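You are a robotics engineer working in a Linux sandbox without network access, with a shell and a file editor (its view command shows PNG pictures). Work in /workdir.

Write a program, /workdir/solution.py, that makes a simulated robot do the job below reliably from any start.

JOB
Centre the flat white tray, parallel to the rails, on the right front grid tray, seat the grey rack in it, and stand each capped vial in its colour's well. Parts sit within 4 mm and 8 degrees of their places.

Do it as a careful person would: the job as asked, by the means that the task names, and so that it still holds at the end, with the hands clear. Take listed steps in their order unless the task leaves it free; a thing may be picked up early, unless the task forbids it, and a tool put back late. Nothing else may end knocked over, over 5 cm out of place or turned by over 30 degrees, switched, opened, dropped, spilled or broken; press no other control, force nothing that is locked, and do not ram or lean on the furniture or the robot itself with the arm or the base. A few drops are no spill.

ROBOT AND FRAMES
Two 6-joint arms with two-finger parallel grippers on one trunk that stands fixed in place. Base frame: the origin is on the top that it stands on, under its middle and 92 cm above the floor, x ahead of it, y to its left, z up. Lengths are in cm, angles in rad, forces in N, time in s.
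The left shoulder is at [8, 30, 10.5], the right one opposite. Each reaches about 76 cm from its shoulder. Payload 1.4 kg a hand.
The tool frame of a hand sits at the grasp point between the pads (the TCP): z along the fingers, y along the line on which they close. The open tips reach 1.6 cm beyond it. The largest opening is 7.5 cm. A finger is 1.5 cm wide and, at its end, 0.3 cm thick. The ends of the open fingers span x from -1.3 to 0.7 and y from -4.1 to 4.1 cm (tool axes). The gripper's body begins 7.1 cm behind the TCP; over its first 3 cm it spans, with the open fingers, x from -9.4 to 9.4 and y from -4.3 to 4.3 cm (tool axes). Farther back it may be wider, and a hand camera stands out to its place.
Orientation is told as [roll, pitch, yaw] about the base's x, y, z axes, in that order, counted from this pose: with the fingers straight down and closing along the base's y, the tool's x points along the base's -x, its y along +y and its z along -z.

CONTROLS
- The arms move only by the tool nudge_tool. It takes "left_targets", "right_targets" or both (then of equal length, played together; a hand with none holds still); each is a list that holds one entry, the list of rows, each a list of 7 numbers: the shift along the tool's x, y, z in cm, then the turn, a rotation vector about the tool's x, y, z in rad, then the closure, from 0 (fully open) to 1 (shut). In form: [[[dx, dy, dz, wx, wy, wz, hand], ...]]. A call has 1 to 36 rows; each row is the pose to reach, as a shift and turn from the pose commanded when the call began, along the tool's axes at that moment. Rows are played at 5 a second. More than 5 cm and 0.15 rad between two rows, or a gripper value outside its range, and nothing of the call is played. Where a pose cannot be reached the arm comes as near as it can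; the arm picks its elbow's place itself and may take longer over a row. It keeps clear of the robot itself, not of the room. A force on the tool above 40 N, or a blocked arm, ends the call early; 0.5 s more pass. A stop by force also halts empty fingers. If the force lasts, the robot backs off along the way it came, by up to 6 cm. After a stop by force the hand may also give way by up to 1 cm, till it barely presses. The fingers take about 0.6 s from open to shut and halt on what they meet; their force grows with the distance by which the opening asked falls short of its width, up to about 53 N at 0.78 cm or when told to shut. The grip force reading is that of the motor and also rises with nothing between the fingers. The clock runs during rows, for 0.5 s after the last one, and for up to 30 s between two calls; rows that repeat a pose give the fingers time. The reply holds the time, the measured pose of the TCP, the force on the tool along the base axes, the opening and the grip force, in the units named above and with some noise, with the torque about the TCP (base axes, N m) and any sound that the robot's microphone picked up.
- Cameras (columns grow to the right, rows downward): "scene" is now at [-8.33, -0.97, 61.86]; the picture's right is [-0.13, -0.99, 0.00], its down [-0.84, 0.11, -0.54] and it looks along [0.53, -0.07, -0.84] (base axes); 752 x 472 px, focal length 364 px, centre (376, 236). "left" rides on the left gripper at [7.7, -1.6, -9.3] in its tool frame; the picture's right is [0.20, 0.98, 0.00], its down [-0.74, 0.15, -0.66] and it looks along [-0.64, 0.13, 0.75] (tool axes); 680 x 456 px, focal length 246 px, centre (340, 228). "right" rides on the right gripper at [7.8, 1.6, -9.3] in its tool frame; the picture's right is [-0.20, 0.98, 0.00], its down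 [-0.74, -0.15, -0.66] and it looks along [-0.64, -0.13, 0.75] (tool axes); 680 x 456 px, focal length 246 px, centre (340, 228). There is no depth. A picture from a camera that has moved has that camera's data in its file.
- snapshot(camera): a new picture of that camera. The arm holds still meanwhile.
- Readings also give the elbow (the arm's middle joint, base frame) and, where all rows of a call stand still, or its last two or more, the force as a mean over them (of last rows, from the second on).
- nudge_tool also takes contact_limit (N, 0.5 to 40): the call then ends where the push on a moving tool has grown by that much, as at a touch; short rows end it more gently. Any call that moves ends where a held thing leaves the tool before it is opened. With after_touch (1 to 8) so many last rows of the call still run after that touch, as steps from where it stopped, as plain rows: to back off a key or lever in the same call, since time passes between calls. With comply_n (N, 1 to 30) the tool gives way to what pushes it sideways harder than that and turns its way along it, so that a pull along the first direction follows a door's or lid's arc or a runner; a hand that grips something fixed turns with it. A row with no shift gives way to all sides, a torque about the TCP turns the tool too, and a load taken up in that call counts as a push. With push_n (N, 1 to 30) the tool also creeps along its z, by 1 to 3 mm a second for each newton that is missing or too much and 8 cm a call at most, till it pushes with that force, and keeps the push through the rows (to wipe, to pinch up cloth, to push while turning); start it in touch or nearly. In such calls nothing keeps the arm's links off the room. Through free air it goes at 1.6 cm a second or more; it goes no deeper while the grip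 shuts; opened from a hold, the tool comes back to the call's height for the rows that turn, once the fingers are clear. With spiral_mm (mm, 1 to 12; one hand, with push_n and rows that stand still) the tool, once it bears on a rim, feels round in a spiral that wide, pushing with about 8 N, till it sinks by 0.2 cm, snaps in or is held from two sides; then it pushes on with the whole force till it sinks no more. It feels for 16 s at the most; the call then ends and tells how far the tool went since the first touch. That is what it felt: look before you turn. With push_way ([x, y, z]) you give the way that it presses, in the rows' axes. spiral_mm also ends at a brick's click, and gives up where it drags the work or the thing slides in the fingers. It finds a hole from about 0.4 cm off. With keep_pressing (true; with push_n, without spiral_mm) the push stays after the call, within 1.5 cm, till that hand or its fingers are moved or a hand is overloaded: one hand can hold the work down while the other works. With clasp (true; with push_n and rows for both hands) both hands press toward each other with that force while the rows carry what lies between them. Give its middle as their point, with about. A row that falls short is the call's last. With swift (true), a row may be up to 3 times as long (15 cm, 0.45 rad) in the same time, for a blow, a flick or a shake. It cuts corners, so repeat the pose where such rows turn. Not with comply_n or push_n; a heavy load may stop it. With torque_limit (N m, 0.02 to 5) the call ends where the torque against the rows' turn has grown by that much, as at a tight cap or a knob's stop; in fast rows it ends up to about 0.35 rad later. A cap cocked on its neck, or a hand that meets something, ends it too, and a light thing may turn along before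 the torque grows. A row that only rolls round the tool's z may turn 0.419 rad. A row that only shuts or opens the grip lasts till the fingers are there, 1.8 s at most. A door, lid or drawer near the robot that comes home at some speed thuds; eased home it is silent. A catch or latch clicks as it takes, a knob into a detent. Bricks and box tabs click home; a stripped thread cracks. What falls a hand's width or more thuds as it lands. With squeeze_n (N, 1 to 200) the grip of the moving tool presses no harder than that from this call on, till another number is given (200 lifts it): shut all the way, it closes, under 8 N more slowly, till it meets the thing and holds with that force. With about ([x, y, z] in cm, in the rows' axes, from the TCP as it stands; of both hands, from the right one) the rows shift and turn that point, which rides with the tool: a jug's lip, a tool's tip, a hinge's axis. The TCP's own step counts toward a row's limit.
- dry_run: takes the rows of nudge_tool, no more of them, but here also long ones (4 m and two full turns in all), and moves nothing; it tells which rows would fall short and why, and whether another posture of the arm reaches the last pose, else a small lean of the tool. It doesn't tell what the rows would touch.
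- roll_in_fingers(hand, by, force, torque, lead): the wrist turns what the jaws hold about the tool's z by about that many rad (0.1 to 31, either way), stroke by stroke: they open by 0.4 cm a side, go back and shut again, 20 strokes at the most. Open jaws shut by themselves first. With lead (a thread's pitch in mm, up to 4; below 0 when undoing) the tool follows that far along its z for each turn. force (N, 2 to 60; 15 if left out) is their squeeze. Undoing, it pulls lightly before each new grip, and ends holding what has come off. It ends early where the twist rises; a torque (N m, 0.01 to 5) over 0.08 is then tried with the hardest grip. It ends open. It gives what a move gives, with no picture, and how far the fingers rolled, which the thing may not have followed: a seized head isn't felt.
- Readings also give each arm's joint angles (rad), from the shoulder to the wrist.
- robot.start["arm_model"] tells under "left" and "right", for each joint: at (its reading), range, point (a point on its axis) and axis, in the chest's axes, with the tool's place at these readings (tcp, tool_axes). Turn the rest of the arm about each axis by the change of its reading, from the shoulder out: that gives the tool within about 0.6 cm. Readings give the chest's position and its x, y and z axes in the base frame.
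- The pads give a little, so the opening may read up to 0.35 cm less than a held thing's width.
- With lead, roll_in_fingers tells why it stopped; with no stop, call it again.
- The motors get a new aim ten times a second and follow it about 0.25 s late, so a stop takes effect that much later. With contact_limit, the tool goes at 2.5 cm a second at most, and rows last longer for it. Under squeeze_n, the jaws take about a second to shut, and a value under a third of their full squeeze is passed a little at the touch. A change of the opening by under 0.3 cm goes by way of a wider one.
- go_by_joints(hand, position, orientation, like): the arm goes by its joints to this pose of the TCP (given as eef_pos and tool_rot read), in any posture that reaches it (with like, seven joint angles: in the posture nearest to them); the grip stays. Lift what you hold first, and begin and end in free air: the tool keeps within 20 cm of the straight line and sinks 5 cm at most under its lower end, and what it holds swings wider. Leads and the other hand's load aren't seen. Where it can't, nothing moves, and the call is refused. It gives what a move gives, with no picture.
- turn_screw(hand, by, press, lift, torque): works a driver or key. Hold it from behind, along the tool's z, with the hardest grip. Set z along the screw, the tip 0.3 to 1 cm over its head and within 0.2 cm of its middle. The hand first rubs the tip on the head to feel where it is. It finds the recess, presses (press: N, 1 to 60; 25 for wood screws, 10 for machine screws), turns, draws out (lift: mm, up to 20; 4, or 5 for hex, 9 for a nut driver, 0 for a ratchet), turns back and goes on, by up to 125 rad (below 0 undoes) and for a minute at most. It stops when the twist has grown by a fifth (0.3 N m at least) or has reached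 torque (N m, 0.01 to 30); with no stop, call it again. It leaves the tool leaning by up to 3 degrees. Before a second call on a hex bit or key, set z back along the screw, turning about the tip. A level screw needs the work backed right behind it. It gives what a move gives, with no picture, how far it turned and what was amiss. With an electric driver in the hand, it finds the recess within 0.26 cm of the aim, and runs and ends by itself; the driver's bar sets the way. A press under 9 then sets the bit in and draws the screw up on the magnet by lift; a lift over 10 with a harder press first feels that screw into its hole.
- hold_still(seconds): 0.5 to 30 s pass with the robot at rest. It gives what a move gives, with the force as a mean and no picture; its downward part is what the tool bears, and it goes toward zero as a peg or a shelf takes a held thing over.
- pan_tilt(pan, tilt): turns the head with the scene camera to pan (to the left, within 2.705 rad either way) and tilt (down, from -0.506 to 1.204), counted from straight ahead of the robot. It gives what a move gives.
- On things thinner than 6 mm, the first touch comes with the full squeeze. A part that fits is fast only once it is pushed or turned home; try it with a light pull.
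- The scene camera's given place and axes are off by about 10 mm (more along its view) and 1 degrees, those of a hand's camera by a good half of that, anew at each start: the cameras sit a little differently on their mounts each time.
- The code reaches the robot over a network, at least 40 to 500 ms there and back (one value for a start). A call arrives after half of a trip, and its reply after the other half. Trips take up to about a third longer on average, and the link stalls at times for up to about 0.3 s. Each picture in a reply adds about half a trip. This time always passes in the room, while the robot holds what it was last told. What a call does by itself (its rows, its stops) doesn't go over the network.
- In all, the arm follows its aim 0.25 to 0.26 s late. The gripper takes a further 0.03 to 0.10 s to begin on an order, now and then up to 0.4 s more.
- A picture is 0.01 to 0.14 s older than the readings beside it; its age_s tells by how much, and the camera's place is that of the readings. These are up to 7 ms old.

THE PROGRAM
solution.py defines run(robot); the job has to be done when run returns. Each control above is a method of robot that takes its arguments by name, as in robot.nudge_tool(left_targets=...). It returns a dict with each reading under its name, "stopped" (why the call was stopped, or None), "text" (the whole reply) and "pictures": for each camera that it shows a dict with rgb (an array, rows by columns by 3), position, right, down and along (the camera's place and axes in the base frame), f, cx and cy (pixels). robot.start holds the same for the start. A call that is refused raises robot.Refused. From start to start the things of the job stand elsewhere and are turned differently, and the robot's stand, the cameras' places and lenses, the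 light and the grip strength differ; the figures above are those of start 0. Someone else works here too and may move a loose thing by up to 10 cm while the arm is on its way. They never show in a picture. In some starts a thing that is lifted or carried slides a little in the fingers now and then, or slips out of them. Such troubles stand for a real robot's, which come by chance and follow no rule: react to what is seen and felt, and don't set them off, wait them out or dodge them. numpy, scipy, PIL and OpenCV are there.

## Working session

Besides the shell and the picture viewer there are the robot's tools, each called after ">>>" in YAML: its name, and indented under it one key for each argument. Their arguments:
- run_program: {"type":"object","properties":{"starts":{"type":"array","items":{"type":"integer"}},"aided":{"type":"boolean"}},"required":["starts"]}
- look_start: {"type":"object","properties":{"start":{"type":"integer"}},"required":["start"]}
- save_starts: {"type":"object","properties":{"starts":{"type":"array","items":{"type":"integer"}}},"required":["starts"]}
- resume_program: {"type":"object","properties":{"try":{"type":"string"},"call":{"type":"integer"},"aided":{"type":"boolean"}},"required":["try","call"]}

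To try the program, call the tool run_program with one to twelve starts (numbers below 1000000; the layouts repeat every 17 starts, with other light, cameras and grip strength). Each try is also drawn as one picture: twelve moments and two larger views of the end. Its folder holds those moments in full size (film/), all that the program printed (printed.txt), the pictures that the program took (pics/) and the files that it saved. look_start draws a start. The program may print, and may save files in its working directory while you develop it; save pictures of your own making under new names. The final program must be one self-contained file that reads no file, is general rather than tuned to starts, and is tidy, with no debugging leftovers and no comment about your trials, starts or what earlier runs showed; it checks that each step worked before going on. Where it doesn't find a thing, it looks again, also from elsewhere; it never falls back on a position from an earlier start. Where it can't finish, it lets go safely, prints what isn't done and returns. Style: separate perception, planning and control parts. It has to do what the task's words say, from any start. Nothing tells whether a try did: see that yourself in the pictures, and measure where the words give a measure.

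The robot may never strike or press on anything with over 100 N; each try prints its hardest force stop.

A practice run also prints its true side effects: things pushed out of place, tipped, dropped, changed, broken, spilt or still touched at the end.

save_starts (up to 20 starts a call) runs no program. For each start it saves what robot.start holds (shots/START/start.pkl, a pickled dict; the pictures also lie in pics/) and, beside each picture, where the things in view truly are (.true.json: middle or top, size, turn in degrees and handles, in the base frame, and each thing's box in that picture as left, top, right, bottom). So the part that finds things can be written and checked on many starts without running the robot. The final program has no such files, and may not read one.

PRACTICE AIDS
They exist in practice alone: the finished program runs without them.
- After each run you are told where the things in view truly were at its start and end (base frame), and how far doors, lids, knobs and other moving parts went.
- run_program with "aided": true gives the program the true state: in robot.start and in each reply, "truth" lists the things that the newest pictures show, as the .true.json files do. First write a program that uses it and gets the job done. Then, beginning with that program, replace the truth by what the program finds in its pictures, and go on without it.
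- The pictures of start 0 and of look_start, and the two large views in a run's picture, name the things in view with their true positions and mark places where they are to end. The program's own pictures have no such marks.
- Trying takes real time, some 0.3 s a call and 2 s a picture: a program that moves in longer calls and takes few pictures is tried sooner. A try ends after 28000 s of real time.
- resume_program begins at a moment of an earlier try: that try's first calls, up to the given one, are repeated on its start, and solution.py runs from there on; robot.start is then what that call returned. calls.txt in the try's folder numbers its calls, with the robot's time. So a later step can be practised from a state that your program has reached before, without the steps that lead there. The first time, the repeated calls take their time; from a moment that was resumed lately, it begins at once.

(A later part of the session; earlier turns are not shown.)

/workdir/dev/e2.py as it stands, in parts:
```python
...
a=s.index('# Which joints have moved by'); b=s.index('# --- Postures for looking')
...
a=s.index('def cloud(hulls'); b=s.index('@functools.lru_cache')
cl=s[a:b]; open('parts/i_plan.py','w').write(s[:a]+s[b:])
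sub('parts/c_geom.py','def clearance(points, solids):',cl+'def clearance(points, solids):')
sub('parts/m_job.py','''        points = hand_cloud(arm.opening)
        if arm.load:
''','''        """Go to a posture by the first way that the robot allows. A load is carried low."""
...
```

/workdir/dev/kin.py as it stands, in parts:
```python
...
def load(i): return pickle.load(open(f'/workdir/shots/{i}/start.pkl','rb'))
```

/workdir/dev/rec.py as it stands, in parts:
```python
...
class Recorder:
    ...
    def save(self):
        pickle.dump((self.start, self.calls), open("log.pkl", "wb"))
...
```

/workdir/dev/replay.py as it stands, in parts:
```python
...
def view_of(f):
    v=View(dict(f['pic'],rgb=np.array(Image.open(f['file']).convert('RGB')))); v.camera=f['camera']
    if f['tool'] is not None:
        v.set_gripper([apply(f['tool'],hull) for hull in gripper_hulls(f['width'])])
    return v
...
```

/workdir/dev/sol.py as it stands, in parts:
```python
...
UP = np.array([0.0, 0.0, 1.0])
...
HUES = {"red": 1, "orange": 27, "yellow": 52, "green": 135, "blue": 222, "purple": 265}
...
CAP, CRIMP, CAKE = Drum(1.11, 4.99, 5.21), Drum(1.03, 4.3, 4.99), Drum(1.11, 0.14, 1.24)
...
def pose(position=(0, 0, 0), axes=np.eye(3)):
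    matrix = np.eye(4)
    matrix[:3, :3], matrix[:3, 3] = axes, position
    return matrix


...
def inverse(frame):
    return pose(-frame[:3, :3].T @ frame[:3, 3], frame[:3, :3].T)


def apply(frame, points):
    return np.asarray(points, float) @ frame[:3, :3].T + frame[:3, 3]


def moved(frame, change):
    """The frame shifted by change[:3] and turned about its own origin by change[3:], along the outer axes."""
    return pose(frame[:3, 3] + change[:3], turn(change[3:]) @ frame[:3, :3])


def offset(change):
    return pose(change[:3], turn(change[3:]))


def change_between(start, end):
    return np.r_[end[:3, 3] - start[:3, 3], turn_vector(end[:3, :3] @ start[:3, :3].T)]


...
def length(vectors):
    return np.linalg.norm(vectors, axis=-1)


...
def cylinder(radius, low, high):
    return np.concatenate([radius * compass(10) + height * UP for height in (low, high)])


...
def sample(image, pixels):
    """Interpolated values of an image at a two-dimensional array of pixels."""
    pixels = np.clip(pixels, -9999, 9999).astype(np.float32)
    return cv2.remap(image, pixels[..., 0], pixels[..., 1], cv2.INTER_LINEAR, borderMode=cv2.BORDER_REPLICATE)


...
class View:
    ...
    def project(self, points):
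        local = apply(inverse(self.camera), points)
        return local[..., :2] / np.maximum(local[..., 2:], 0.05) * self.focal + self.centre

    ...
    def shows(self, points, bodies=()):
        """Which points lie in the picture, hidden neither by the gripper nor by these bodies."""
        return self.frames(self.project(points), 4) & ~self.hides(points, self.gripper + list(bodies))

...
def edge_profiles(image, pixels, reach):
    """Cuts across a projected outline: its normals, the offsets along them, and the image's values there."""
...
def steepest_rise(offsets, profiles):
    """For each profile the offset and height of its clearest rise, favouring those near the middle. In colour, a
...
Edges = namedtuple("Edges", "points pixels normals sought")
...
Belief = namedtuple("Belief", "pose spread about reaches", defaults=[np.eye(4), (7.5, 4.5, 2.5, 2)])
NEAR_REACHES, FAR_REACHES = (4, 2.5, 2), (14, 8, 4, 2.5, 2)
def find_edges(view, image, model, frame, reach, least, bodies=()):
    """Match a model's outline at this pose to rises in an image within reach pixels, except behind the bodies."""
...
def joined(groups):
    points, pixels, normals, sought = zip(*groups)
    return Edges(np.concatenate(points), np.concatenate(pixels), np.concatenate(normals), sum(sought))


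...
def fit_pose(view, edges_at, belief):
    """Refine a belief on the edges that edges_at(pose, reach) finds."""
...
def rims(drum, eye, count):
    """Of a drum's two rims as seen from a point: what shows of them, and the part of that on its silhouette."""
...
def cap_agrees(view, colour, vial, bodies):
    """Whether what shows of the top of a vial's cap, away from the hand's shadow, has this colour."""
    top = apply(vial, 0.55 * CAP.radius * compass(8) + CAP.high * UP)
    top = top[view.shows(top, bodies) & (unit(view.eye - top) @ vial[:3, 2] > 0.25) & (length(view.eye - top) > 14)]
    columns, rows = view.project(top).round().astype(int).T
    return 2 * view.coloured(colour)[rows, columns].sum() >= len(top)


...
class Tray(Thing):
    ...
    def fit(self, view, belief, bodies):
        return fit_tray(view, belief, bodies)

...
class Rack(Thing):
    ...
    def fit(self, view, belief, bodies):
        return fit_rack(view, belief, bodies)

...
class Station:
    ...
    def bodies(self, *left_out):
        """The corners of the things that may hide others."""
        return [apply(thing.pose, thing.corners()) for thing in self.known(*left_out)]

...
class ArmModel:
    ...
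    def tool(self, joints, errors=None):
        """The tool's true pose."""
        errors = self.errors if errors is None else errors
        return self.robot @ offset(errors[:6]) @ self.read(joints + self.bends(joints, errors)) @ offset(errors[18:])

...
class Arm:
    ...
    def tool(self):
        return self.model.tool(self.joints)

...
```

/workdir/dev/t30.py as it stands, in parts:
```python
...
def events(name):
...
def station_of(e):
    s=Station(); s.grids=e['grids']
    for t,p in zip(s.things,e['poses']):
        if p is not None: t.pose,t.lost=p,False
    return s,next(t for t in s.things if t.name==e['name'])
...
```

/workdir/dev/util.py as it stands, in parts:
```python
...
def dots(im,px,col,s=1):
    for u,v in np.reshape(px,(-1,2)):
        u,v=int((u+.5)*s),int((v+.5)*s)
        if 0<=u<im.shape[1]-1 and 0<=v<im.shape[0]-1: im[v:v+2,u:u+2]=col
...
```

View /workdir/runs/025_start114/film.png

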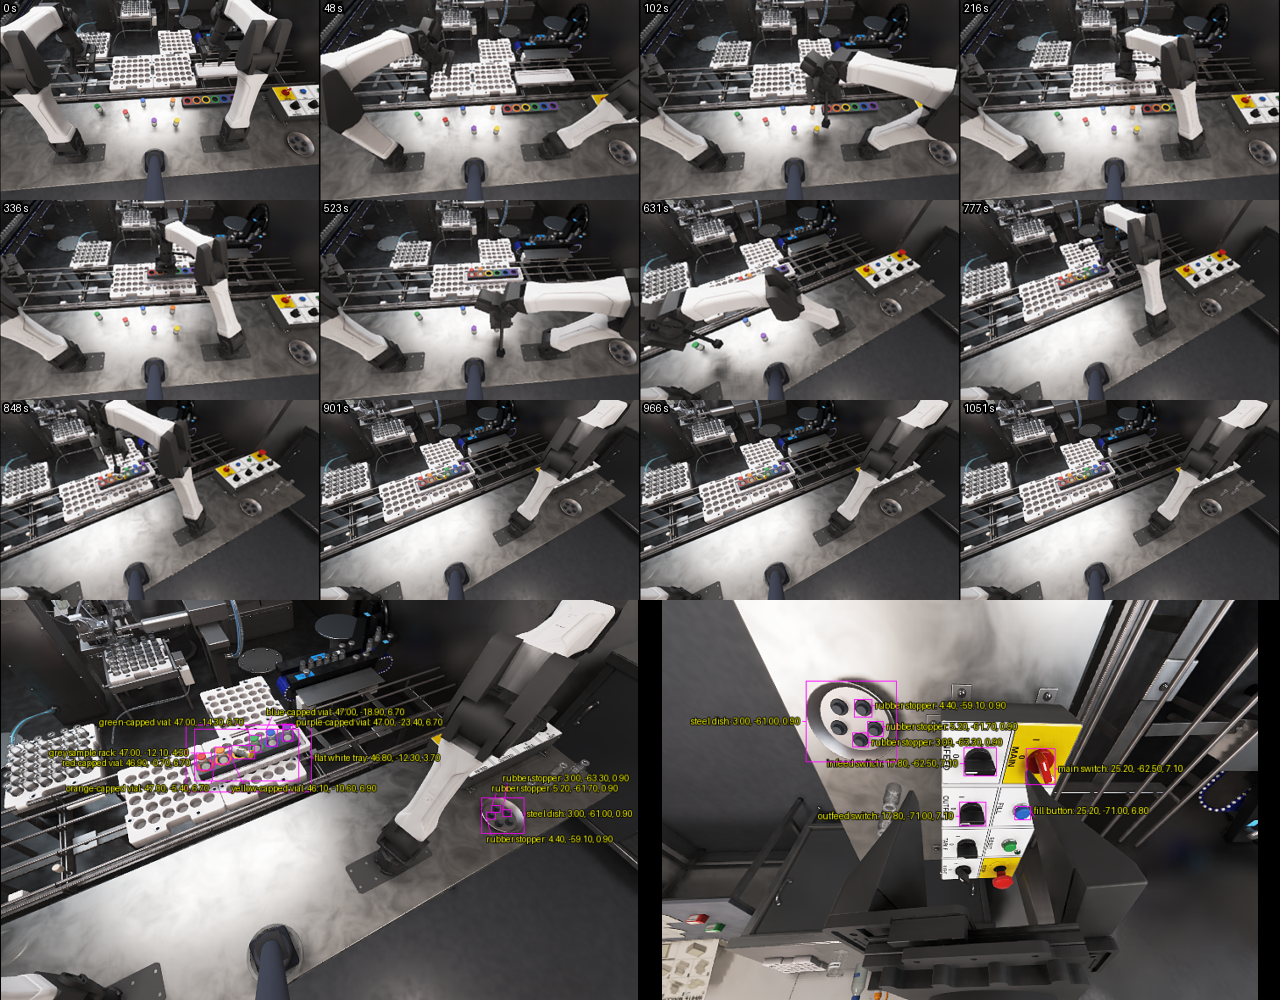

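```bash
cd /workdir/dev && cat pic.py util.py; python pic.py 025_start114 331 337 346 365 369 374; awk '$1>=500' ../runs/025_start114/trace.txt | cut -c1-150 | tail -45
```

```text
from util import *
ims=[]
for a in sys.argv[1:]:
    if '_' in a: st,calls=full_log(a); continue
    i=max(j for j in range(int(a)) if calls[j][0]=='snapshot'); c,p=next(iter(calls[i][2]['pictures'].items()))
    im=np.ascontiguousarray(p['rgb'] if c=='scene' else p['rgb'][::-1,::-1]); cv2.putText(im,f'{i+1} {c}',(5,20),0,0.7,(0,255,0),2); ims.append(im)
save(ims)
import pickle,json,glob,time,sys
from sol import *
np.set_printoptions(precision=2,suppress=True,linewidth=200)
def start(i): return pickle.load(open(f'/workdir/shots/{i}/start.pkl','rb'))
def truth(i):
    T={}
    for c in('left','right','scene'):
        for t in json.load(open(f'/workdir/shots/{i}/pics/000_{c}.true.json'))['things']: T[t['name'].split()[0].split('-')[0]]=t
    return T
def tpose(t): return flat_pose(t['centre'][0],t['centre'][1],t['foot_top_z'][0],np.radians(t['yaw']+90))
def log(name): return pickle.load(open(f'/workdir/runs/{name}/log.pkl','rb'))
def read_pose(r,h): return pose(r[h+'_eef_pos'],Rotation.from_euler('xyz',r[h+'_tool_rot']).as_matrix()@FINGERS_DOWN)
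def deg(c): return np.r_[c[:3],np.degrees(c[3:])]
def save(ims,cols=2,out='/workdir/pics/a.png'):
    h=max(i.shape[0] for i in ims);w=max(i.shape[1] for i in ims)
    M=np.zeros((h*((len(ims)+cols-1)//cols),w*cols,3),np.uint8)
    for j,i in enumerate(ims):
        if i.ndim==2:i=np.dstack([i]*3)
        M[j//cols*h:j//cols*h+i.shape[0],j%cols*w:j%cols*w+i.shape[1]]=np.clip(i,0,255)
    cv2.imwrite(out,M[...,::-1])
def dots(im,px,col,s=1):
    for u,v in np.reshape(px,(-1,2)):
        u,v=int((u+.5)*s),int((v+.5)*s)
        if 0<=u<im.shape[1]-1 and 0<=v<im.shape[0]-1: im[v:v+2,u:u+2]=col
def top(v,frame,half,cell):
    _,_,P=v.from_above(v.grey,frame,half,cell); px=v.project(P); return (sample(v.rgb,px)*(v.shows(px,0)*.5+.5)[...,None])[::-1,::-1].copy()
from PIL import Image
def full_log(name):
    import os
    run=sorted(glob.glob(f'/workdir/runs/{name}*'))[0]
    st,calls=pickle.load(open(run+'/log.pkl','rb')); fs=sorted((f for f in glob.glob(run+'/pics/*.png') if not f.split('/')[-1].startswith('000')),key=lambda f:int(f.split('/')[-1].split('_')[0])); k=0
    for n,kw,r in calls:
        if not isinstance(r,str):
            for c,p in r['pictures'].items():
                if k<len(fs) and fs[k].endswith(c+'.png'): p['rgb']=np.array(Image.open(fs[k]).convert('RGB')); p['file']=fs[k]
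                k+=1
    return st,calls
506 reach 0.08 [0.05 0.02 0.05]
508 lower True [-0.02 0. -0.07] z 8.41 [1.4, 0.5, 0.0]
510 lower True [-0.11 -0.02 -0.11] z 7.51 [0.4, 0.5, 0.1]
515 track True grey [ 0.23 0.57 3.4 -0.07 -0.18 0.25] (74, 1.0) None
515 locate True purple [ 0.21 -10.75 4.11 0.14 0. -89.98] (46, 0.87) None
515 judge purple vial True
515 search yellow vial
528 locate True yellow [-9.87 1.06 5.22 -3.67 -9.27 -0. ] (39, 0.41) None
530 pick right yellow vial 0/-29 [-0.27 0. ] 0.0 0.2 ====
533 locate True yellow [ 2.5 3.31 6.41 105.98 35.43 -106.07] (54, 0.79) None
533 !!!! Setback: things had moved when the hand came
533 search yellow vial
537 locate True yellow [ 2.5 3.17 5.81 105.88 35.55 -105.98] (36, 0.63) None
537 !!!! Setback: no hand can take it from where it is
537 search yellow vial
549 locate True yellow [ 2.3 3.3 6. 105.85 35.59 -105.95] (45, 0.66) None
549 !!!! Setback: no hand can take it from where it is
549 search yellow vial
561 locate True yellow [ 2.14 3.54 6.9 105.76 35.66 -105.91] (61, 0.7) None
561 !!!! Setback: no hand can take it from where it is
561 search yellow vial
564 locate True yellow [ 2.17 3.32 6.18 105.65 35.7 -105.91] (47, 0.67) None
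564 !!!! Setback: no hand can take it from where it is
564 search yellow vial
576 locate True yellow [ 1.98 3.43 6.33 105.48 35.72 -105.94] (50, 0.65) None
576 !!!! Setback: no hand can take it from where it is
576 search yellow vial
588 locate True yellow [ 1.94 3.48 6.88 105.37 35.78 -105.91] (64, 0.72) None
588 !!!! Setback: no hand can take it from where it is
592 fit grid [-0.03 -0.14 -0.07 -0.03 -0.01 -0.16]
592 locate True white [ 0.14 0.33 2.85 0.01 -0.98 0.43] (105, 0.89) None
592 judge white tray True
592 locate True grey [ 0.3 0.5 3.4 0.03 -0.35 0.31] (172, 0.82) None
592 judge grey rack True
592 locate True red [ 0.28 11.82 4.15 -0.24 -0.49 0.5 ] (50, 0.93) None
592 judge red vial True
592 locate True orange [ 0.45 7.29 4.05 0.11 -0.22 75.75] (51, 0.96) None
592 judge orange vial True
592 locate True green [ 0.38 -1.69 4.16 0.35 -0.29 0.59] (42, 0.78) None
592 judge green vial True
592 locate True blue [ 0.23 -6.26 4.22 0.32 0.42 -89.86] (51, 0.94) None
592 judge blue vial True
592 locate True purple [ 0.49 -10.92 4.09 0.1 0.07 -89.98] (48, 0.91) None
592 judge purple vial True
594 !!!! Not done: the yellow vial is not in its place.
```

View /workdir/pics/a.png

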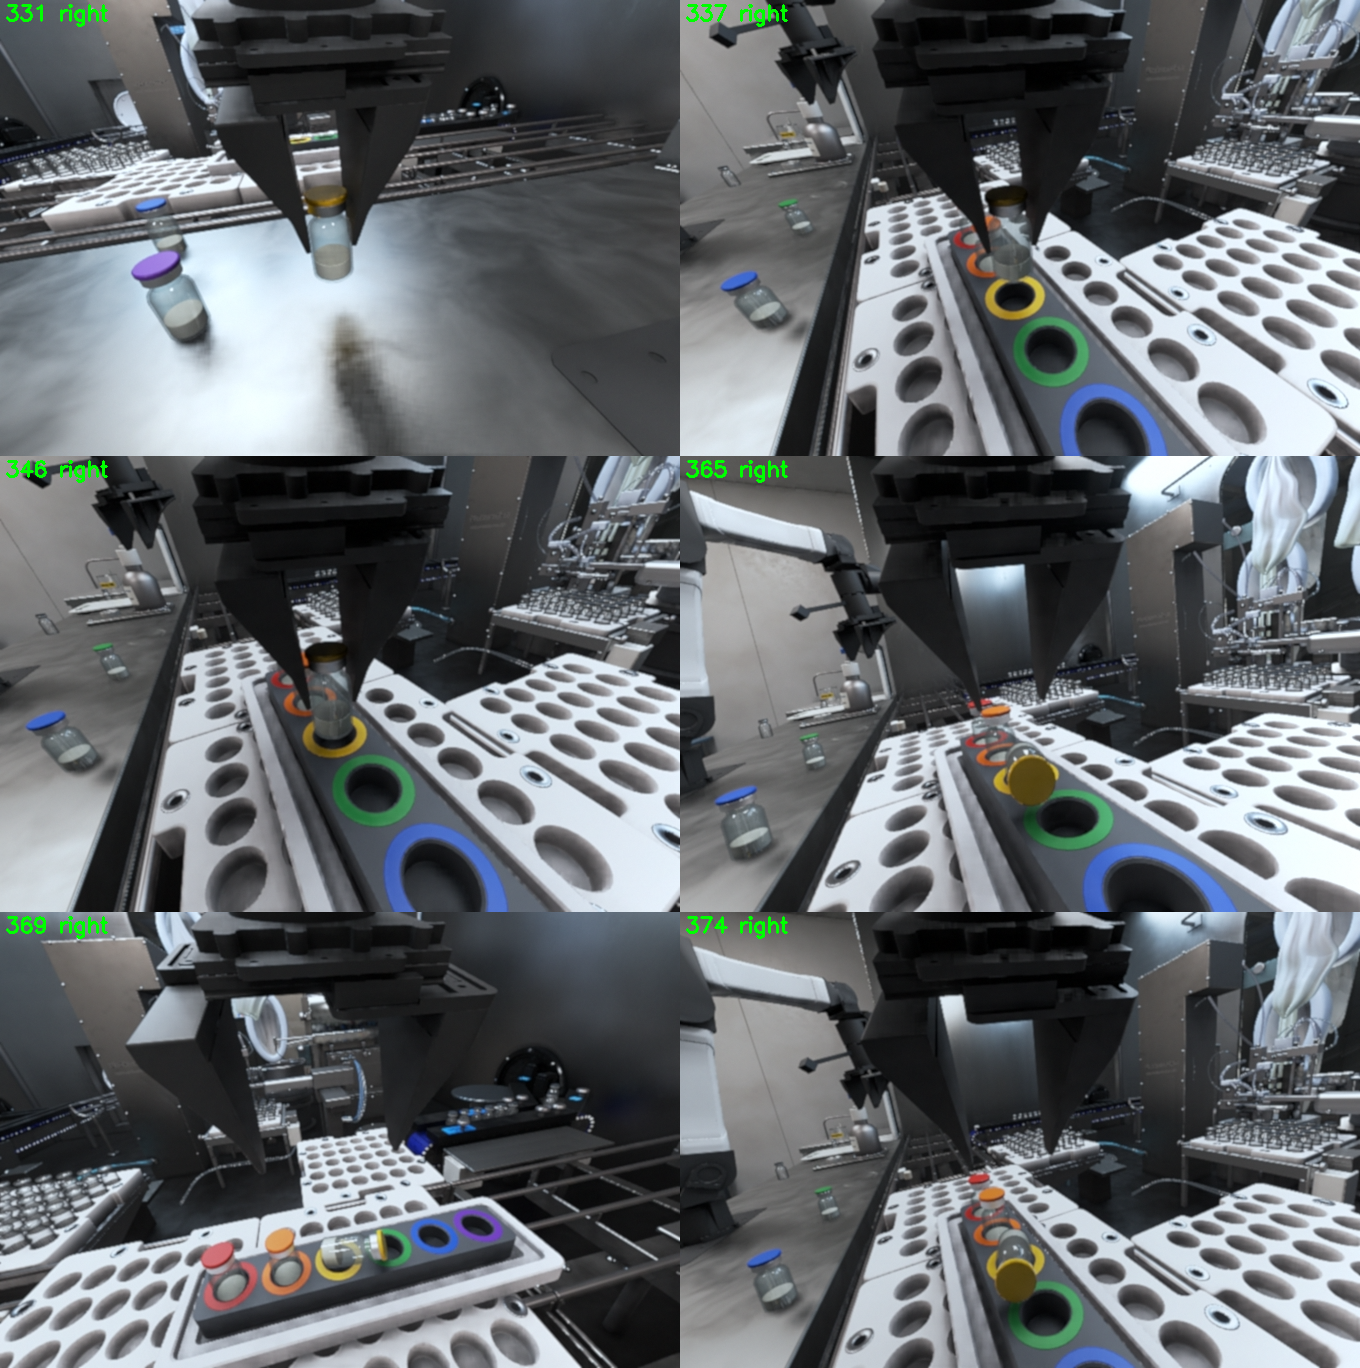

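```bash
cd /workdir/dev && cat t30.py replay.py; ls -la ev_*; du -sh ../runs; df -h /workdir | tail -1; grep -c SLID ../runs/02[1-5]*/trace.txt | tr '\n' ' '
```

```text
"""regression of find / follow_held / survey on logged runs"""
from replay import *
import os
def events(name):
    p=f'/workdir/dev/ev_{name}.pkl'
    if os.path.exists(p): return pickle.load(open(p,'rb'))
    src=open(sorted(glob.glob(f'/workdir/runs/{name}*'))[0]+'/solution.py').read().split('# ---- development only')[0]
    ns={'__name__':'old'}; exec(src,ns); R=Replay(name); ev=[]
    for m in('find','follow_held','track'):
        def w(m=m,f=getattr(ns['Station'],m)):
            def g(s,view,thing,*a):
                i=max(j for j in range(R.n) if R.log[j][0]=='snapshot'); cam=R.log[i][1]['camera']; arm=getattr(job,cam) if cam!='scene' else None
                e=dict(kind=m,by=sys._getframe(1).f_code.co_name,call=R.n,name=thing.name,file=R.log[i][2]['pictures'][cam]['file'],pic={k:v for k,v in R.log[i][2]['pictures'][cam].items() if k!='rgb'},camera=view.camera.copy(),gripper=view.gripper,args=a,
                  tool=arm and view.camera@inverse(arm.mount),width=arm and arm.width,truth=dict(R.truth),hand=cam,grids=s.grids,poses=[None if getattr(t,'lost',0) else t.pose for t in s.things])
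                r=f(s,view,thing,*a); e['result']=r if m=='find' else thing.pose; ev.append(e); return r
            return g
        setattr(ns['Station'],m,w())
    try: job=ns['Job'](R); ns['print']=lambda *a: None; job.do()
    except Done as e: print(e)
    pickle.dump(ev,open(p,'wb')); return ev
def station_of(e):
    s=Station(); s.grids=e['grids']
    for t,p in zip(s.things,e['poses']):
        if p is not None: t.pose,t.lost=p,False
    return s,next(t for t in s.things if t.name==e['name'])
def tr(e):
    t=e['truth'].get({'white':'flat'}.get(e['name'].split()[0],e['name'].split()[0])); return t and (np.array(t['centre'])-[*e['truth']['central']['centre'][:2],0],t['tilt'])
def d(T): return None if T is None else deg(change_between(np.eye(4),T))
if __name__=='__main__':
  for name in sys.argv[1:]:
    t0=time.time(); E=events(name); t1=time.time()
    for e in E:
        s,t=station_of(e); v=view_of(e); r=getattr(s,e['kind'])(v,t,*e['args']); r=r if e['kind']=='find' else t.pose; o=e['result']
        if (r is None)!=(o is None) or r is not None and max(length(apply(r,[(0,0,0),(0,0,t.top)])-apply(o,[(0,0,0),(0,0,t.top)])))>0.25:
            print(name,e['call'],e['kind'],e['by'],e['hand'],e['name'],'old',d(o),'new',d(r),tr(e))
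    print(name,len(E),round(t1-t0),round(time.time()-t1))
"""replay.py RUN [call numbers to draw]: re-run the job's code on recorded replies; keeps every fit in fits.pkl"""
from util import *
import sol,traceback
class Done(BaseException): pass
class Replay:
    class Refused(Exception): pass
    def __init__(s,name): s.start,s.log=full_log(name); s.n=0; s.truth={}
    def __getattr__(s,name):
        def call(**kw):
            if s.n>=len(s.log): raise Done('end')
            n,k,r=s.log[s.n]
            if n!=name: raise Done(f'diverged at {s.n}: {name} for {n}')
            s.n+=1
            if isinstance(r,str): raise s.Refused(r)
            for t in r.get('truth') or []: s.truth[t['name'].split()[0].split('-')[0]]=t
            return r
        return call
def replay(name):
    import importlib.util
    src=open(sorted(glob.glob(f'/workdir/runs/{name}*'))[0]+'/solution.py').read().split('# ---- development only')[0]
    ns={'__name__':'old'}; exec(src,ns); R=Replay(name); fits=[]
    for c in('Tray','Rack','Vial'):
        def w(c=c,f=ns[c].fit):
            def g(s,view,belief,bodies=(),*a,**k):
                r=f(s,view,belief,bodies,*a,**k); i=max(j for j in range(R.n) if R.log[j][0]=='snapshot'); cam=R.log[i][1]['camera']; arm=getattr(job,cam) if cam!='scene' else None
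                fits.append(dict(call=R.n,name=s.name,file=R.log[i][2]['pictures'][cam]['file'],pic={k:v for k,v in R.log[i][2]['pictures'][cam].items() if k!='rgb'},camera=view.camera.copy(),belief=tuple(belief),bodies=bodies,pose=r.pose,share=r.share,
                  tool=arm and arm.tool,width=arm and arm.width,held=bool(arm and arm.load is s),truth=dict(R.truth),hand=cam)); return r
            return g
        ns[c].fit=w()
    moves=[]; fo=ns['Arm'].follow
    def follow(s,path,settling=False,**k):
        q0,b=s.joints,s.bias; fo(s,path,settling,**k); tool,points,axes=s.model.chain(s.joints)
        moves.append(dict(call=R.n,hand=s.hand,q0=q0,want=path[-1],bias=b,q=s.joints,settling=settling,by=sys._getframe(1).f_code.co_name,load=s.load and s.load.name,n=len(path),
            lever=(np.cross(UP, apply(tool, GRIPPER_CENTRE) - points) * axes).sum(1),J=np.cross(axes,tool[:3,3]-points)))
    ns['Arm'].follow=follow
    try: job=ns['Job'](R); ns['print']=lambda *a: None; job.do()
    except Done as e: print(e)
    except Exception as e: print('ended',repr(e))
    pickle.dump(moves,open(f'/workdir/dev/moves_{name}.pkl','wb')); pickle.dump(fits,open(f'/workdir/dev/fits_{name}.pkl','wb')); return fits
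def fits_of(name):
    try: return pickle.load(open(f'/workdir/dev/fits_{name}.pkl','rb'))
    except FileNotFoundError: return replay(name)
def view_of(f):
    v=View(dict(f['pic'],rgb=np.array(Image.open(f['file']).convert('RGB')))); v.camera=f['camera']
    if f['tool'] is not None:
        v.set_gripper([apply(f['tool'],hull) for hull in gripper_hulls(f['width'])])
    return v
def overlay(f,P=None,v=None):
    v=v or view_of(f); P=f['pose'] if P is None else P; im=v.rgb.copy(); im[cv2.Canny(v.covered*255,50,50)>0]=(0,200,255); eye=apply(inverse(P),v.eye)
    m=tray_outline(eye) if 'tray' in f['name'] else np.concatenate([circles(list(WELLS.values()),r,24) for r in RING_RADII]) if 'rack' in f['name'] else np.concatenate([rims(d,eye,24)[0] for d in (CAP,CAKE)])
    dots(im,v.project(apply(P,m[:,0])),(255,0,255)); im=np.ascontiguousarray(np.clip(im[::-1,::-1] if f['hand']!='scene' else im,0,255)); cv2.putText(im,str(f['call']),(5,20),0,0.7,(0,255,0),2); return im
if __name__=='__main__':
    F=fits_of(sys.argv[1]); save([overlay([f for f in F if f['call']==int(c)][-1]) for c in sys.argv[2:]])
-rw-r--r-- 1 agent agent 192546 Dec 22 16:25 ev_017_start28.pkl
-rw-r--r-- 1 agent agent 446616 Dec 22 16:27 ev_018_start17.pkl
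-rw-r--r-- 1 agent agent 498817 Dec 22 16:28 ev_018_start22.pkl
-rw-r--r-- 1 agent agent 395598 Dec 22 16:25 ev_018_start23.pkl
-rw-r--r-- 1 agent agent 451959 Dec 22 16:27 ev_018_start26.pkl
-rw-r--r-- 1 agent agent  55267 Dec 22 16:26 ev_018_start27.pkl
-rw-r--r-- 1 agent agent 407987 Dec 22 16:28 ev_018_start29.pkl
-rw-r--r-- 1 agent agent 492492 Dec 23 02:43 ev_021_start28.pkl
-rw-r--r-- 1 agent agent 450685 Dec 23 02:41 ev_021_start35.pkl
-rw-r--r-- 1 agent agent 495385 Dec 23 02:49 ev_021_start37.pkl
-rw-r--r-- 1 agent agent 543408 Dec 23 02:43 ev_021_start40.pkl
-rw-r--r-- 1 agent agent 544658 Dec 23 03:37 ev_023_start28.pkl
3.6G	../runs
/dev/vda        252G  5.3G   76G   7% /
../runs/021_start28/trace.txt:0 ../runs/021_start34/trace.txt:1 ../runs/021_start35/trace.txt:1 ../runs/021_start36/trace.txt:0 ../runs/021_start37/trace.txt:2 ../runs/021_start38/trace.txt:0 ../runs/021_start40/trace.txt:0 ../runs/021_start45/trace.txt:0 ../runs/023_start28/trace.txt:0 ../runs/023_start34/trace.txt:0 ../runs/023_start38/trace.txt:0 ../runs/023_start45/trace.txt:1 ../runs/024_start34/trace.txt:1 ../runs/024_start41/trace.txt:2 ../runs/024_start42/trace.txt:1 ../runs/024_start43/trace.txt:0 ../runs/024_start44/trace.txt:0 ../runs/024_start46/trace.txt:0 ../runs/024_start47/trace.txt:1 ../runs/024_start48/trace.txt:0 ../runs/024_start49/trace.txt:0 ../runs/024_start50/trace.txt:1 ../runs/024_start52/trace.txt:1 ../runs/024_start62/trace.txt:1 ../runs/025_start107/trace.txt:0 ../runs/025_start108/trace.txt:0 ../runs/025_start109/trace.txt:0 ../runs/025_start110/trace.txt:0 ../runs/025_start111/trace.txt:0 ../runs/025_start112/trace.txt:0 ../runs/025_start113/trace.txt:0 ../runs/025_start114/trace.txt:3 ../runs/025_start115/trace.txt:1 ../runs/025_start116/trace.txt:0 ../runs/025_start117/trace.txt:0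 ../runs/025_start118/trace.txt:0 
```

```bash
cd /workdir/dev && grep -B0 SLID ../runs/02[1-5]*/trace.txt | cut -c9-170
cat > t61.py <<'E'
"""collect follow_held events from traces without replaying: the vial's pose in the tool frame + pictures"""
from t30 import *
for n in sys.argv[1:]:
    t0=time.time(); E=events(n); print(n,len(E),round(time.time()-t0),flush=True)
E
(OMP_NUM_THREADS=1 nohup python t61.py 025_start114 025_start115 025_start107 025_start108 025_start109 025_start110 024_start41 024_start42 024_start47 > o1.txt 2>&1 &) ; (OMP_NUM_THREADS=1 nohup python t61.py 025_start111 025_start112 025_start113 025_start116 025_start117 025_start118 024_start50 024_start52 024_start62 > o2.txt 2>&1 &) ; sleep 420; cat o1.txt o2.txt
```

```text
021_start34/trace.txt:161 follow_held grey [ 0.13 -0.01 6.15 0.36 -0.8 0.32] (262, 0.97) T [0.2 0.1] z7.2 f5.9 y0 t1 SLID

021_start35/trace.txt:278 follow_held blue [ 0.21 -6.62 8.54 0.36 -0.14 -179.83] (68, 0.79) T [ 0.1 -6.5] z11.2 f8.5 y166 t1 SLID

021_start37/trace.txt:68 follow_held white [ 0.61 -0.33 4.35 -2.32 -4.69 -1.69] (69, 0.51) T [0.3 0.3] z4.2 f2.8 y0 t6 SLID

021_start37/trace.txt:79 follow_held white [-0.13 -0.09 3.1 -1.11 3.65 -0.22] (93, 0.67) T [-0.1 0.5] z3.9 f2.8 y1 t2 SLID

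023_start45/trace.txt:544 follow_held blue [ 0.11 -6.59 8.69 1.29 0.72 -89.38] (61, 0.82) T [ 0.1 -6.7] z11.3 f8.6 y250 t1 SLID

024_start34/trace.txt:194 follow_held grey [ 0.02 0.15 6.07 0.97 -0.55 -1.42] (253, 0.93) T [0. 0.4] z7.1 f5.7 y-1 t1 SLID

024_start41/trace.txt:683 follow_held green [-31.87 29.69 2.15 -4.55 -3.33 -0.14] (37, 0.42) T [-32.1 29.9] z4.8 f2.1 y19 t1 SLID
024_start41/trace.txt:688 follow_held green [ 0.44 -2.04 8.66 6.16 -2.07 -134.5 ] (61, 0.82) T [ 0. -1.9] z11.3 f8.5 y245 t6 SLID

024_start42/trace.txt:540 follow_held red [-0.12 11.46 6.38 10.42 -3.07 60.44] (53, 0.65) T [-0.1 11.4] z9.3 f6.7 y41 t2 SLID

024_start47/trace.txt:398 follow_held green [-0.05 -2.35 5.97 -0.5 -0.05 -0.07] (54, 0.67) T [-0.1 -2.6] z9.0 f6.3 y-49 t0 SLID

024_start50/trace.txt:120 follow_held white [ -2.54 -28.99 -0.42 -0.57 18.34 -1.66] (126, 0.79) T [ -1.8 -29.4] z0.3 f-2.0 y0 t17 SLID

024_start52/trace.txt:404 follow_held blue [-22.41 1.88 0.06 0.45 -0.38 -0. ] (49, 0.69) T [-22.4 2.1] z2.6 f0.0 y-14 t0 SLID

024_start62/trace.txt:708 follow_held yellow [ 0.28 2.05 6.13 7.71 -1.12 45.67] (53, 0.85) T [0.3 2.3] z9.0 f6.4 y36 t2 SLID

025_start114/trace.txt:346 follow_held yellow [ -0.5 1.12 5.9 -14.86 19.15 74.69] (48, 0.59) None SLID

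025_start114/trace.txt:495 follow_held purple [-30.14 11.69 2.5 -0.34 -0.26 -0.13] (50, 0.63) None SLID
025_start114/trace.txt:500 follow_held purple [ 0.3 -10.54 8.52 1.1 0.3 -89.77] (57, 0.74) None SLID

025_start115/trace.txt:417 follow_held blue [ -0.11 -6.63 8.81 1.14 0.52 -119.7 ] (71, 0.89) None SLID
025_start114 154 207
025_start115 147 89
025_start107 143 86
025_start111 128 77
025_start112 128 75
025_start113 161 106
025_start116 128 82
```

```bash
cd /workdir/dev && sleep 500; cat o1.txt o2.txt
```

```text
025_start114 154 207
025_start115 147 89
025_start107 143 86
025_start108 147 83
025_start109 169 105
025_start110 143 83
024_start41 163 100
024_start42 147 97
025_start111 128 77
025_start112 128 75
025_start113 161 106
025_start116 128 82
025_start117 139 90
025_start118 128 76
024_start50 159 101
024_start52 144 85
024_start62 196 126
```

```bash
cd /workdir/dev && sleep 30; cat > t62.py <<'E'
"""held vials: usual vs slid fits. The reference grip of each hold is the median of its estimates."""
from t30 import *
import sol
NAMES=[f[3:-4] for f in sorted(glob.glob('ev_02[45]*.pkl'))]
def holds():
    out=[]
    for n in NAMES:
        cur=None
        for e in events(n):
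            if 'vial' not in e['name']: continue
            if e['kind']!='follow_held': cur=None; continue
            if cur is None: cur=[]; out.append(cur)
            e['run']=n; cur.append(e)
    for h in out:
        g0=h[0]['args'][1]; ch=np.array([change_between(inverse(g0),inverse(e['args'][0])@e['result']) for e in h])
        ref=inverse(moved(inverse(g0),np.median(ch,0)))
        for e in h: e['ref']=ref
    return out
def fits(e,grip,v=None):
    s,t=station_of(e); v=v or view_of(e); tool=e['args'][0]; P,pads=tool@inverse(grip),grip@pose(UP); B=s.bodies(t)
    u=t.fit(v,Belief(P,0.15*t.held_spread,pads,NEAR_REACHES),B)
    o=[t.fit(v,Belief(P@pads@inverse(at),t.held_spread,at,FAR_REACHES),B) for at in [pads@offset((0,0,-dn,0,p,0)) for dn,p in t.slides]]
    R=tool@inverse(e['ref']); err=lambda f: max(length(apply(f.pose,[(0,0,0),(0,0,5)])-apply(R,[(0,0,0),(0,0,5)])))
    return np.array([(f.agreeing,f.share,err(f)) for f in [u]+o])
def merit(a): return a[...,0]**.5*a[...,1]**1.5
if __name__=='__main__':
    H=holds(); E=[e for h in H for e in h]; print(len(H),len(E)); t0=time.time()
    R=np.array([fits(e,e['ref']) for e in E]); print(time.time()-t0); np.save('held0.npy',R)
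    m=merit(R); bad=np.where(R[:,1:,2]>0.4,m[:,1:],0).max(1); ratio=bad/np.maximum(m[:,0],1e-3)
    print('usual share pct',np.percentile(R[:,0,1],[0,1,5,25,50]),'bad share',np.percentile(np.where(R[:,1:,2]>0.4,R[:,1:,1],0).max(1),[50,90,99,100]))
    for i in np.argsort(-ratio)[:14]: j=1+np.where(R[i,1:,2]>0.4,m[i,1:],0).argmax(); print(E[i]['run'],E[i]['call'],E[i]['name'],R[i,0],R[i,j],ratio[i].round(2))
E
OMP_NUM_THREADS=1 python t62.py
```

```text
108 554
188.25708889961243
usual share pct [0.32 0.49 0.56 0.68 0.75] bad share [0.42 0.57 0.79 0.9 ]
025_start109 589 green vial [25.    0.32  0.05] [47.    0.59  0.42] 3.47
025_start115 412 blue vial [45.    0.57  0.03] [60.    0.78  0.44] 1.85
024_start62 708 yellow vial [35.    0.56  0.05] [47.    0.75  0.59] 1.76
025_start114 346 yellow vial [36.    0.44  0.03] [47.    0.57  1.19] 1.67
024_start42 535 red vial [43.    0.52  0.03] [53.    0.65  0.84] 1.55
025_start114 297 orange vial [42.    0.52  0.02] [49.    0.6   1.26] 1.36
024_start42 540 red vial [46.    0.56  0.04] [53.    0.65  0.76] 1.35
025_start114 495 purple vial [47.    0.61  0.03] [55.    0.7   0.41] 1.32
025_start108 296 yellow vial [52.    0.76  0.04] [54.    0.89  0.6 ] 1.27
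024_start62 705 yellow vial [56.    0.73  0.03] [61.    0.8   0.61] 1.21
025_start117 523 orange vial [33.    0.41  0.08] [35.    0.45  1.3 ] 1.19
025_start109 594 green vial [35.    0.45  0.08] [42.    0.47  1.03] 1.16
025_start114 245 red vial [51.    0.61  0.01] [54.    0.66  0.95] 1.14
025_start108 291 yellow vial [57.    0.84  0.01] [55.   0.9  0.6] 1.1
```

```bash
cd /workdir/dev && cat > t63.py <<'E'
from t62 import *
H=holds(); E=[e for h in H for e in h]; ims=[]
want=[('025_start109',589),('025_start115',412),('024_start62',708),('025_start114',346),('024_start42',535),('025_start108',296),('025_start117',523),('025_start114',331)]
top_,bot=[],[]
for r,c in want:
    e=next(e for e in E if e['run']==r and e['call']==c); v=view_of(e); P=e['args'][0]@inverse(e['ref']); eye=apply(inverse(P),v.eye)
    u,w=v.project(apply(P,[2.6*UP]))[0].astype(int); S=3
    im=cv2.resize((255*(v.rgb/255)**0.6),None,fx=S,fy=S,interpolation=cv2.INTER_CUBIC); im2=im.copy()
    m=np.concatenate([rims(CAP,eye,40)[1],rims(CRIMP,eye,28)[0],rims(CAKE,eye,28)[0]]); dots(im2,v.project(apply(P,m[:,0])),(255,0,255),S)
    for L,I in((top_,im),(bot,im2)): L.append(I[(w-70)*S:(w+70)*S,(u-32)*S:(u+32)*S][::-1,::-1])
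save(top_+bot,8)
E
python t63.py
```

```text
(no output)
```

View /workdir/pics/a.png

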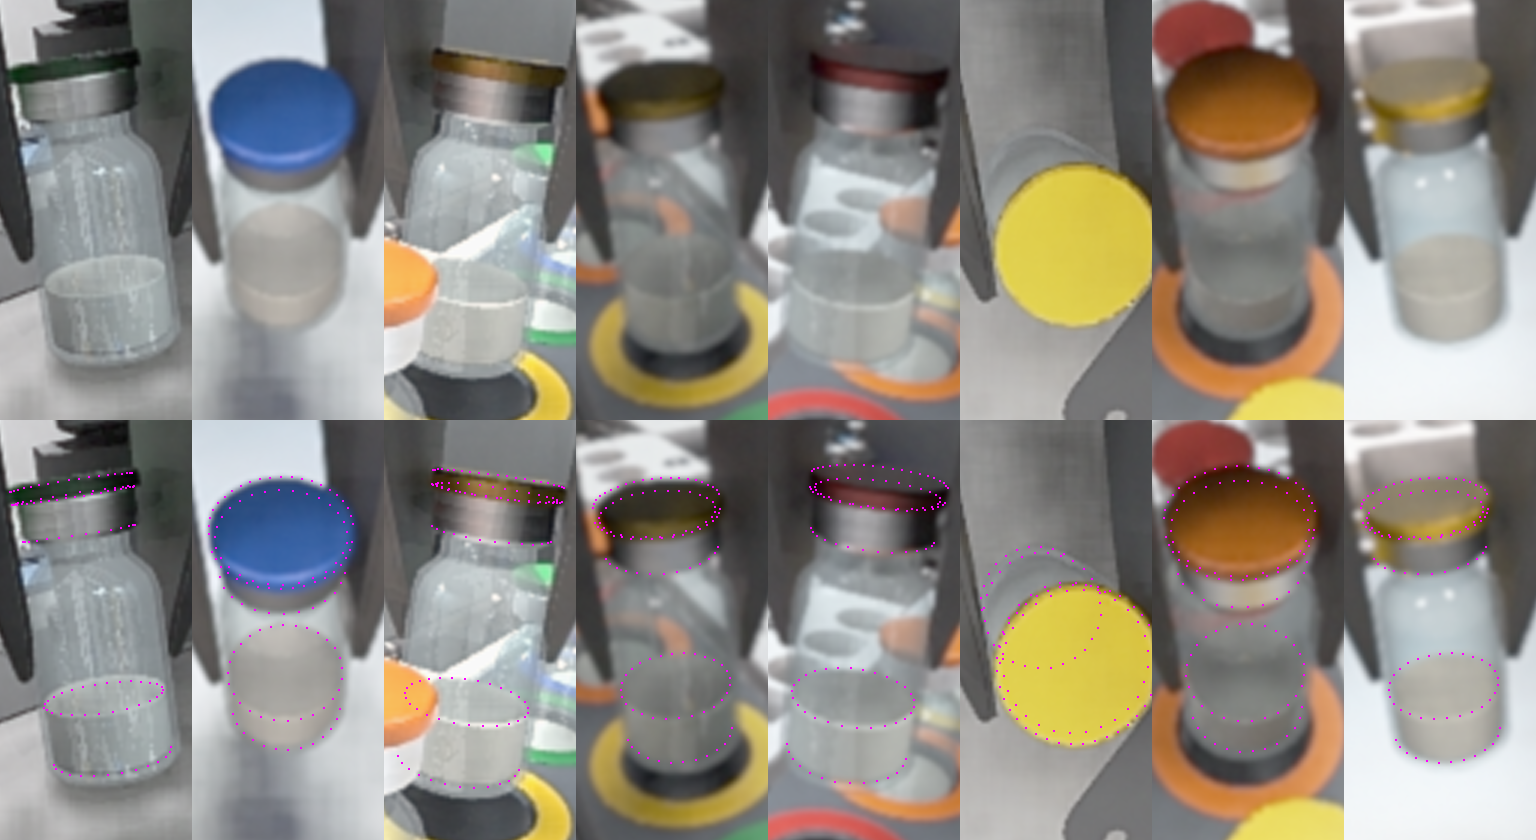

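```bash
cd /workdir/dev && cat > t64.py <<'E'
from t62 import *
import sol
variant=sys.argv[1]
def find_edges2(view, image, model, frame, reach, least, bodies=()):
    model = model[view.shows(apply(frame, model[:, 0]), bodies)]
    if not len(model):
        return Edges(np.zeros((0, 3)), np.zeros((0, 2)), np.zeros((0, 2)), 0)
    pixels = view.project(apply(frame, model))
    normals, offsets, profiles = edge_profiles(image, pixels, reach)
    shifts, heights = steepest_rise(offsets, profiles)
    found = heights > least
    at=pixels[:, 0] + normals * shifts[:, None]
    if image.ndim==3:
        al=normals[:,::-1]*(1,-1); s=sample(image,np.stack([at+al,at-al],1)); found&=length(s[:,0]-s[:,1])<0.5*heights
    return Edges(model[found, 0], at[found], normals[found], len(model))
def fit_vial2(view, colour, belief, bodies):
    tint, tones = view.tint(colour), 16 * np.sqrt(view.rgb + 10)
    if 't' in variant: tint=tones@np.cos(np.radians(HUES[colour] - np.array([0, 120, 240]))).astype(np.float32)
    def edges_at(frame, reach):
        eye = apply(inverse(frame), view.eye)
        groups = [sol.find_edges(view, tint, rims(CAP, eye, 40)[1], frame, reach, 4.5 if 't' in variant else 6, bodies)]
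        if reach < 5:
            head, crimp = apply(frame, cylinder(CAP.radius, CRIMP.low, CAP.high)), rims(CRIMP, eye, 28)[0]
            L=4 if 'l' in variant else 7
            groups += [sol.find_edges(view, tones, crimp[crimp[:, 0, 2] < CRIMP.high], frame, reach, L, bodies),
                       sol.find_edges(view, tones, rims(CAKE, eye, 28)[0], frame, reach, L, [head, *bodies])]
        return joined(groups)
    fit = fit_pose(view, edges_at, belief)
    return fit if cap_agrees(view, colour, fit.pose, bodies) else fit._replace(agreeing=0, share=0.0)
if 'o' in variant: sol.find_edges=find_edges2
sol.fit_vial=fit_vial2
H=holds(); E=[e for h in H for e in h]; R0=np.load('held0.npy'); m=merit(R0); ratio=np.where(R0[:,1:,2]>0.4,m[:,1:],0).max(1)/np.maximum(m[:,0],1e-3)
idx=np.argsort(-ratio)[:120]
R=np.array([fits(E[i],E[i]['ref']) for i in idx]); m=merit(R); ratio=np.where(R[:,1:,2]>0.4,m[:,1:],0).max(1)/np.maximum(m[:,0],1e-3)
print(variant,'usual share',np.percentile(R[:,0,1],[0,5,25,50]),'false ratios',np.sort(ratio)[::-1][:10],np.median(ratio))
rng=np.random.default_rng(0); idx=rng.choice(len(E),40,replace=False)
for dn,p in((0.3,0),(0.6,0),(0,0.15),(0,0.3),(0.5,0.15)):
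    S=[]
    for k,i in enumerate(idx):
        e=E[i]; g=e['ref']@pose(UP)@offset((0,0,dn,0,p*(-1)**k,0))@pose(-UP); S.append(fits(e,g))
    S=np.array(S); m=merit(S); j=1+m[:,1:].argmax(1); b=S[np.arange(len(S)),j]; r=merit(b)/np.maximum(m[:,0],1e-3)
    print(' ',dn,p,'usual err',np.median(S[:,0,2]).round(2),'ratio pct',np.percentile(r,[5,25,50]),'best err',np.percentile(b[:,2],[50,90]))
E
export OMP_NUM_THREADS=1; (python t64.py x > o1.txt; python t64.py ot >> o1.txt) 2>&1 & (python t64.py o > o2.txt; python t64.py otl >> o2.txt) 2>&1; wait; cat o1.txt o2.txt
```

```text
x usual share [0.32 0.49 0.64 0.7 ] false ratios [3.47 1.85 1.76 1.67 1.55 1.36 1.35 1.32 1.27 1.21] 0.606568656548057
  0.3 0 usual err 0.27 ratio pct [1.3  1.9  2.65] best err [0.1  0.17]
  0.6 0 usual err 0.62 ratio pct [ 7.21 11.35 14.8 ] best err [0.11 0.3 ]
  0 0.15 usual err 0.38 ratio pct [1.73 2.28 4.64] best err [0.07 1.18]
  0 0.3 usual err 0.82 ratio pct [1.92 4.39 7.46] best err [0.07 0.32]
  0.5 0.15 usual err 0.68 ratio pct [2.56 5.28 6.99] best err [0.1  0.29]
ot usual share [0.35 0.46 0.6  0.68] false ratios [2.34 1.77 1.63 1.59 1.36 1.33 1.27 1.27 1.16 1.14] 0.5426149840738832
  0.3 0 usual err 0.27 ratio pct [1.57 2.   3.13] best err [0.1  0.21]
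  0.6 0 usual err 0.62 ratio pct [17.05 22.61 31.9 ] best err [0.11 0.26]
  0 0.15 usual err 0.39 ratio pct [2.2  4.47 6.43] best err [0.07 0.22]
  0 0.3 usual err 0.83 ratio pct [ 4.09  8.23 13.39] best err [0.07 0.18]
  0.5 0.15 usual err 0.68 ratio pct [ 4.22  7.15 11.95] best err [0.1  0.22]
o usual share [0.26 0.41 0.55 0.64] false ratios [4.54 2.2  1.99 1.74 1.63 1.59 1.45 1.41 1.35 1.24] 0.5662159816428696
  0.3 0 usual err 0.27 ratio pct [1.63 2.11 2.88] best err [0.1  0.18]
  0.6 0 usual err 0.62 ratio pct [13.35 21.28 28.27] best err [0.12 0.32]
  0 0.15 usual err 0.39 ratio pct [1.78 3.07 6.91] best err [0.07 1.09]
  0 0.3 usual err 0.82 ratio pct [ 2.57  6.17 11.71] best err [0.07 0.33]
  0.5 0.15 usual err 0.68 ratio pct [ 3.46  6.33 11.3 ] best err [0.11 0.28]
otl usual share [0.35 0.48 0.6  0.68] false ratios [2.34 1.8  1.63 1.59 1.48 1.33 1.33 1.27 1.25 1.18] 0.5806041915976838
  0.3 0 usual err 0.27 ratio pct [1.58 1.92 3.19] best err [0.09 0.2 ]
  0.6 0 usual err 0.62 ratio pct [13.42 20.24 27.35] best err [0.11 0.26]
  0 0.15 usual err 0.39 ratio pct [2.08 4.43 6.11] best err [0.07 0.22]
  0 0.3 usual err 0.83 ratio pct [ 3.83  7.   11.74] best err [0.07 0.18]
  0.5 0.15 usual err 0.69 ratio pct [ 3.56  6.32 11.37] best err [0.1  0.22]
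```

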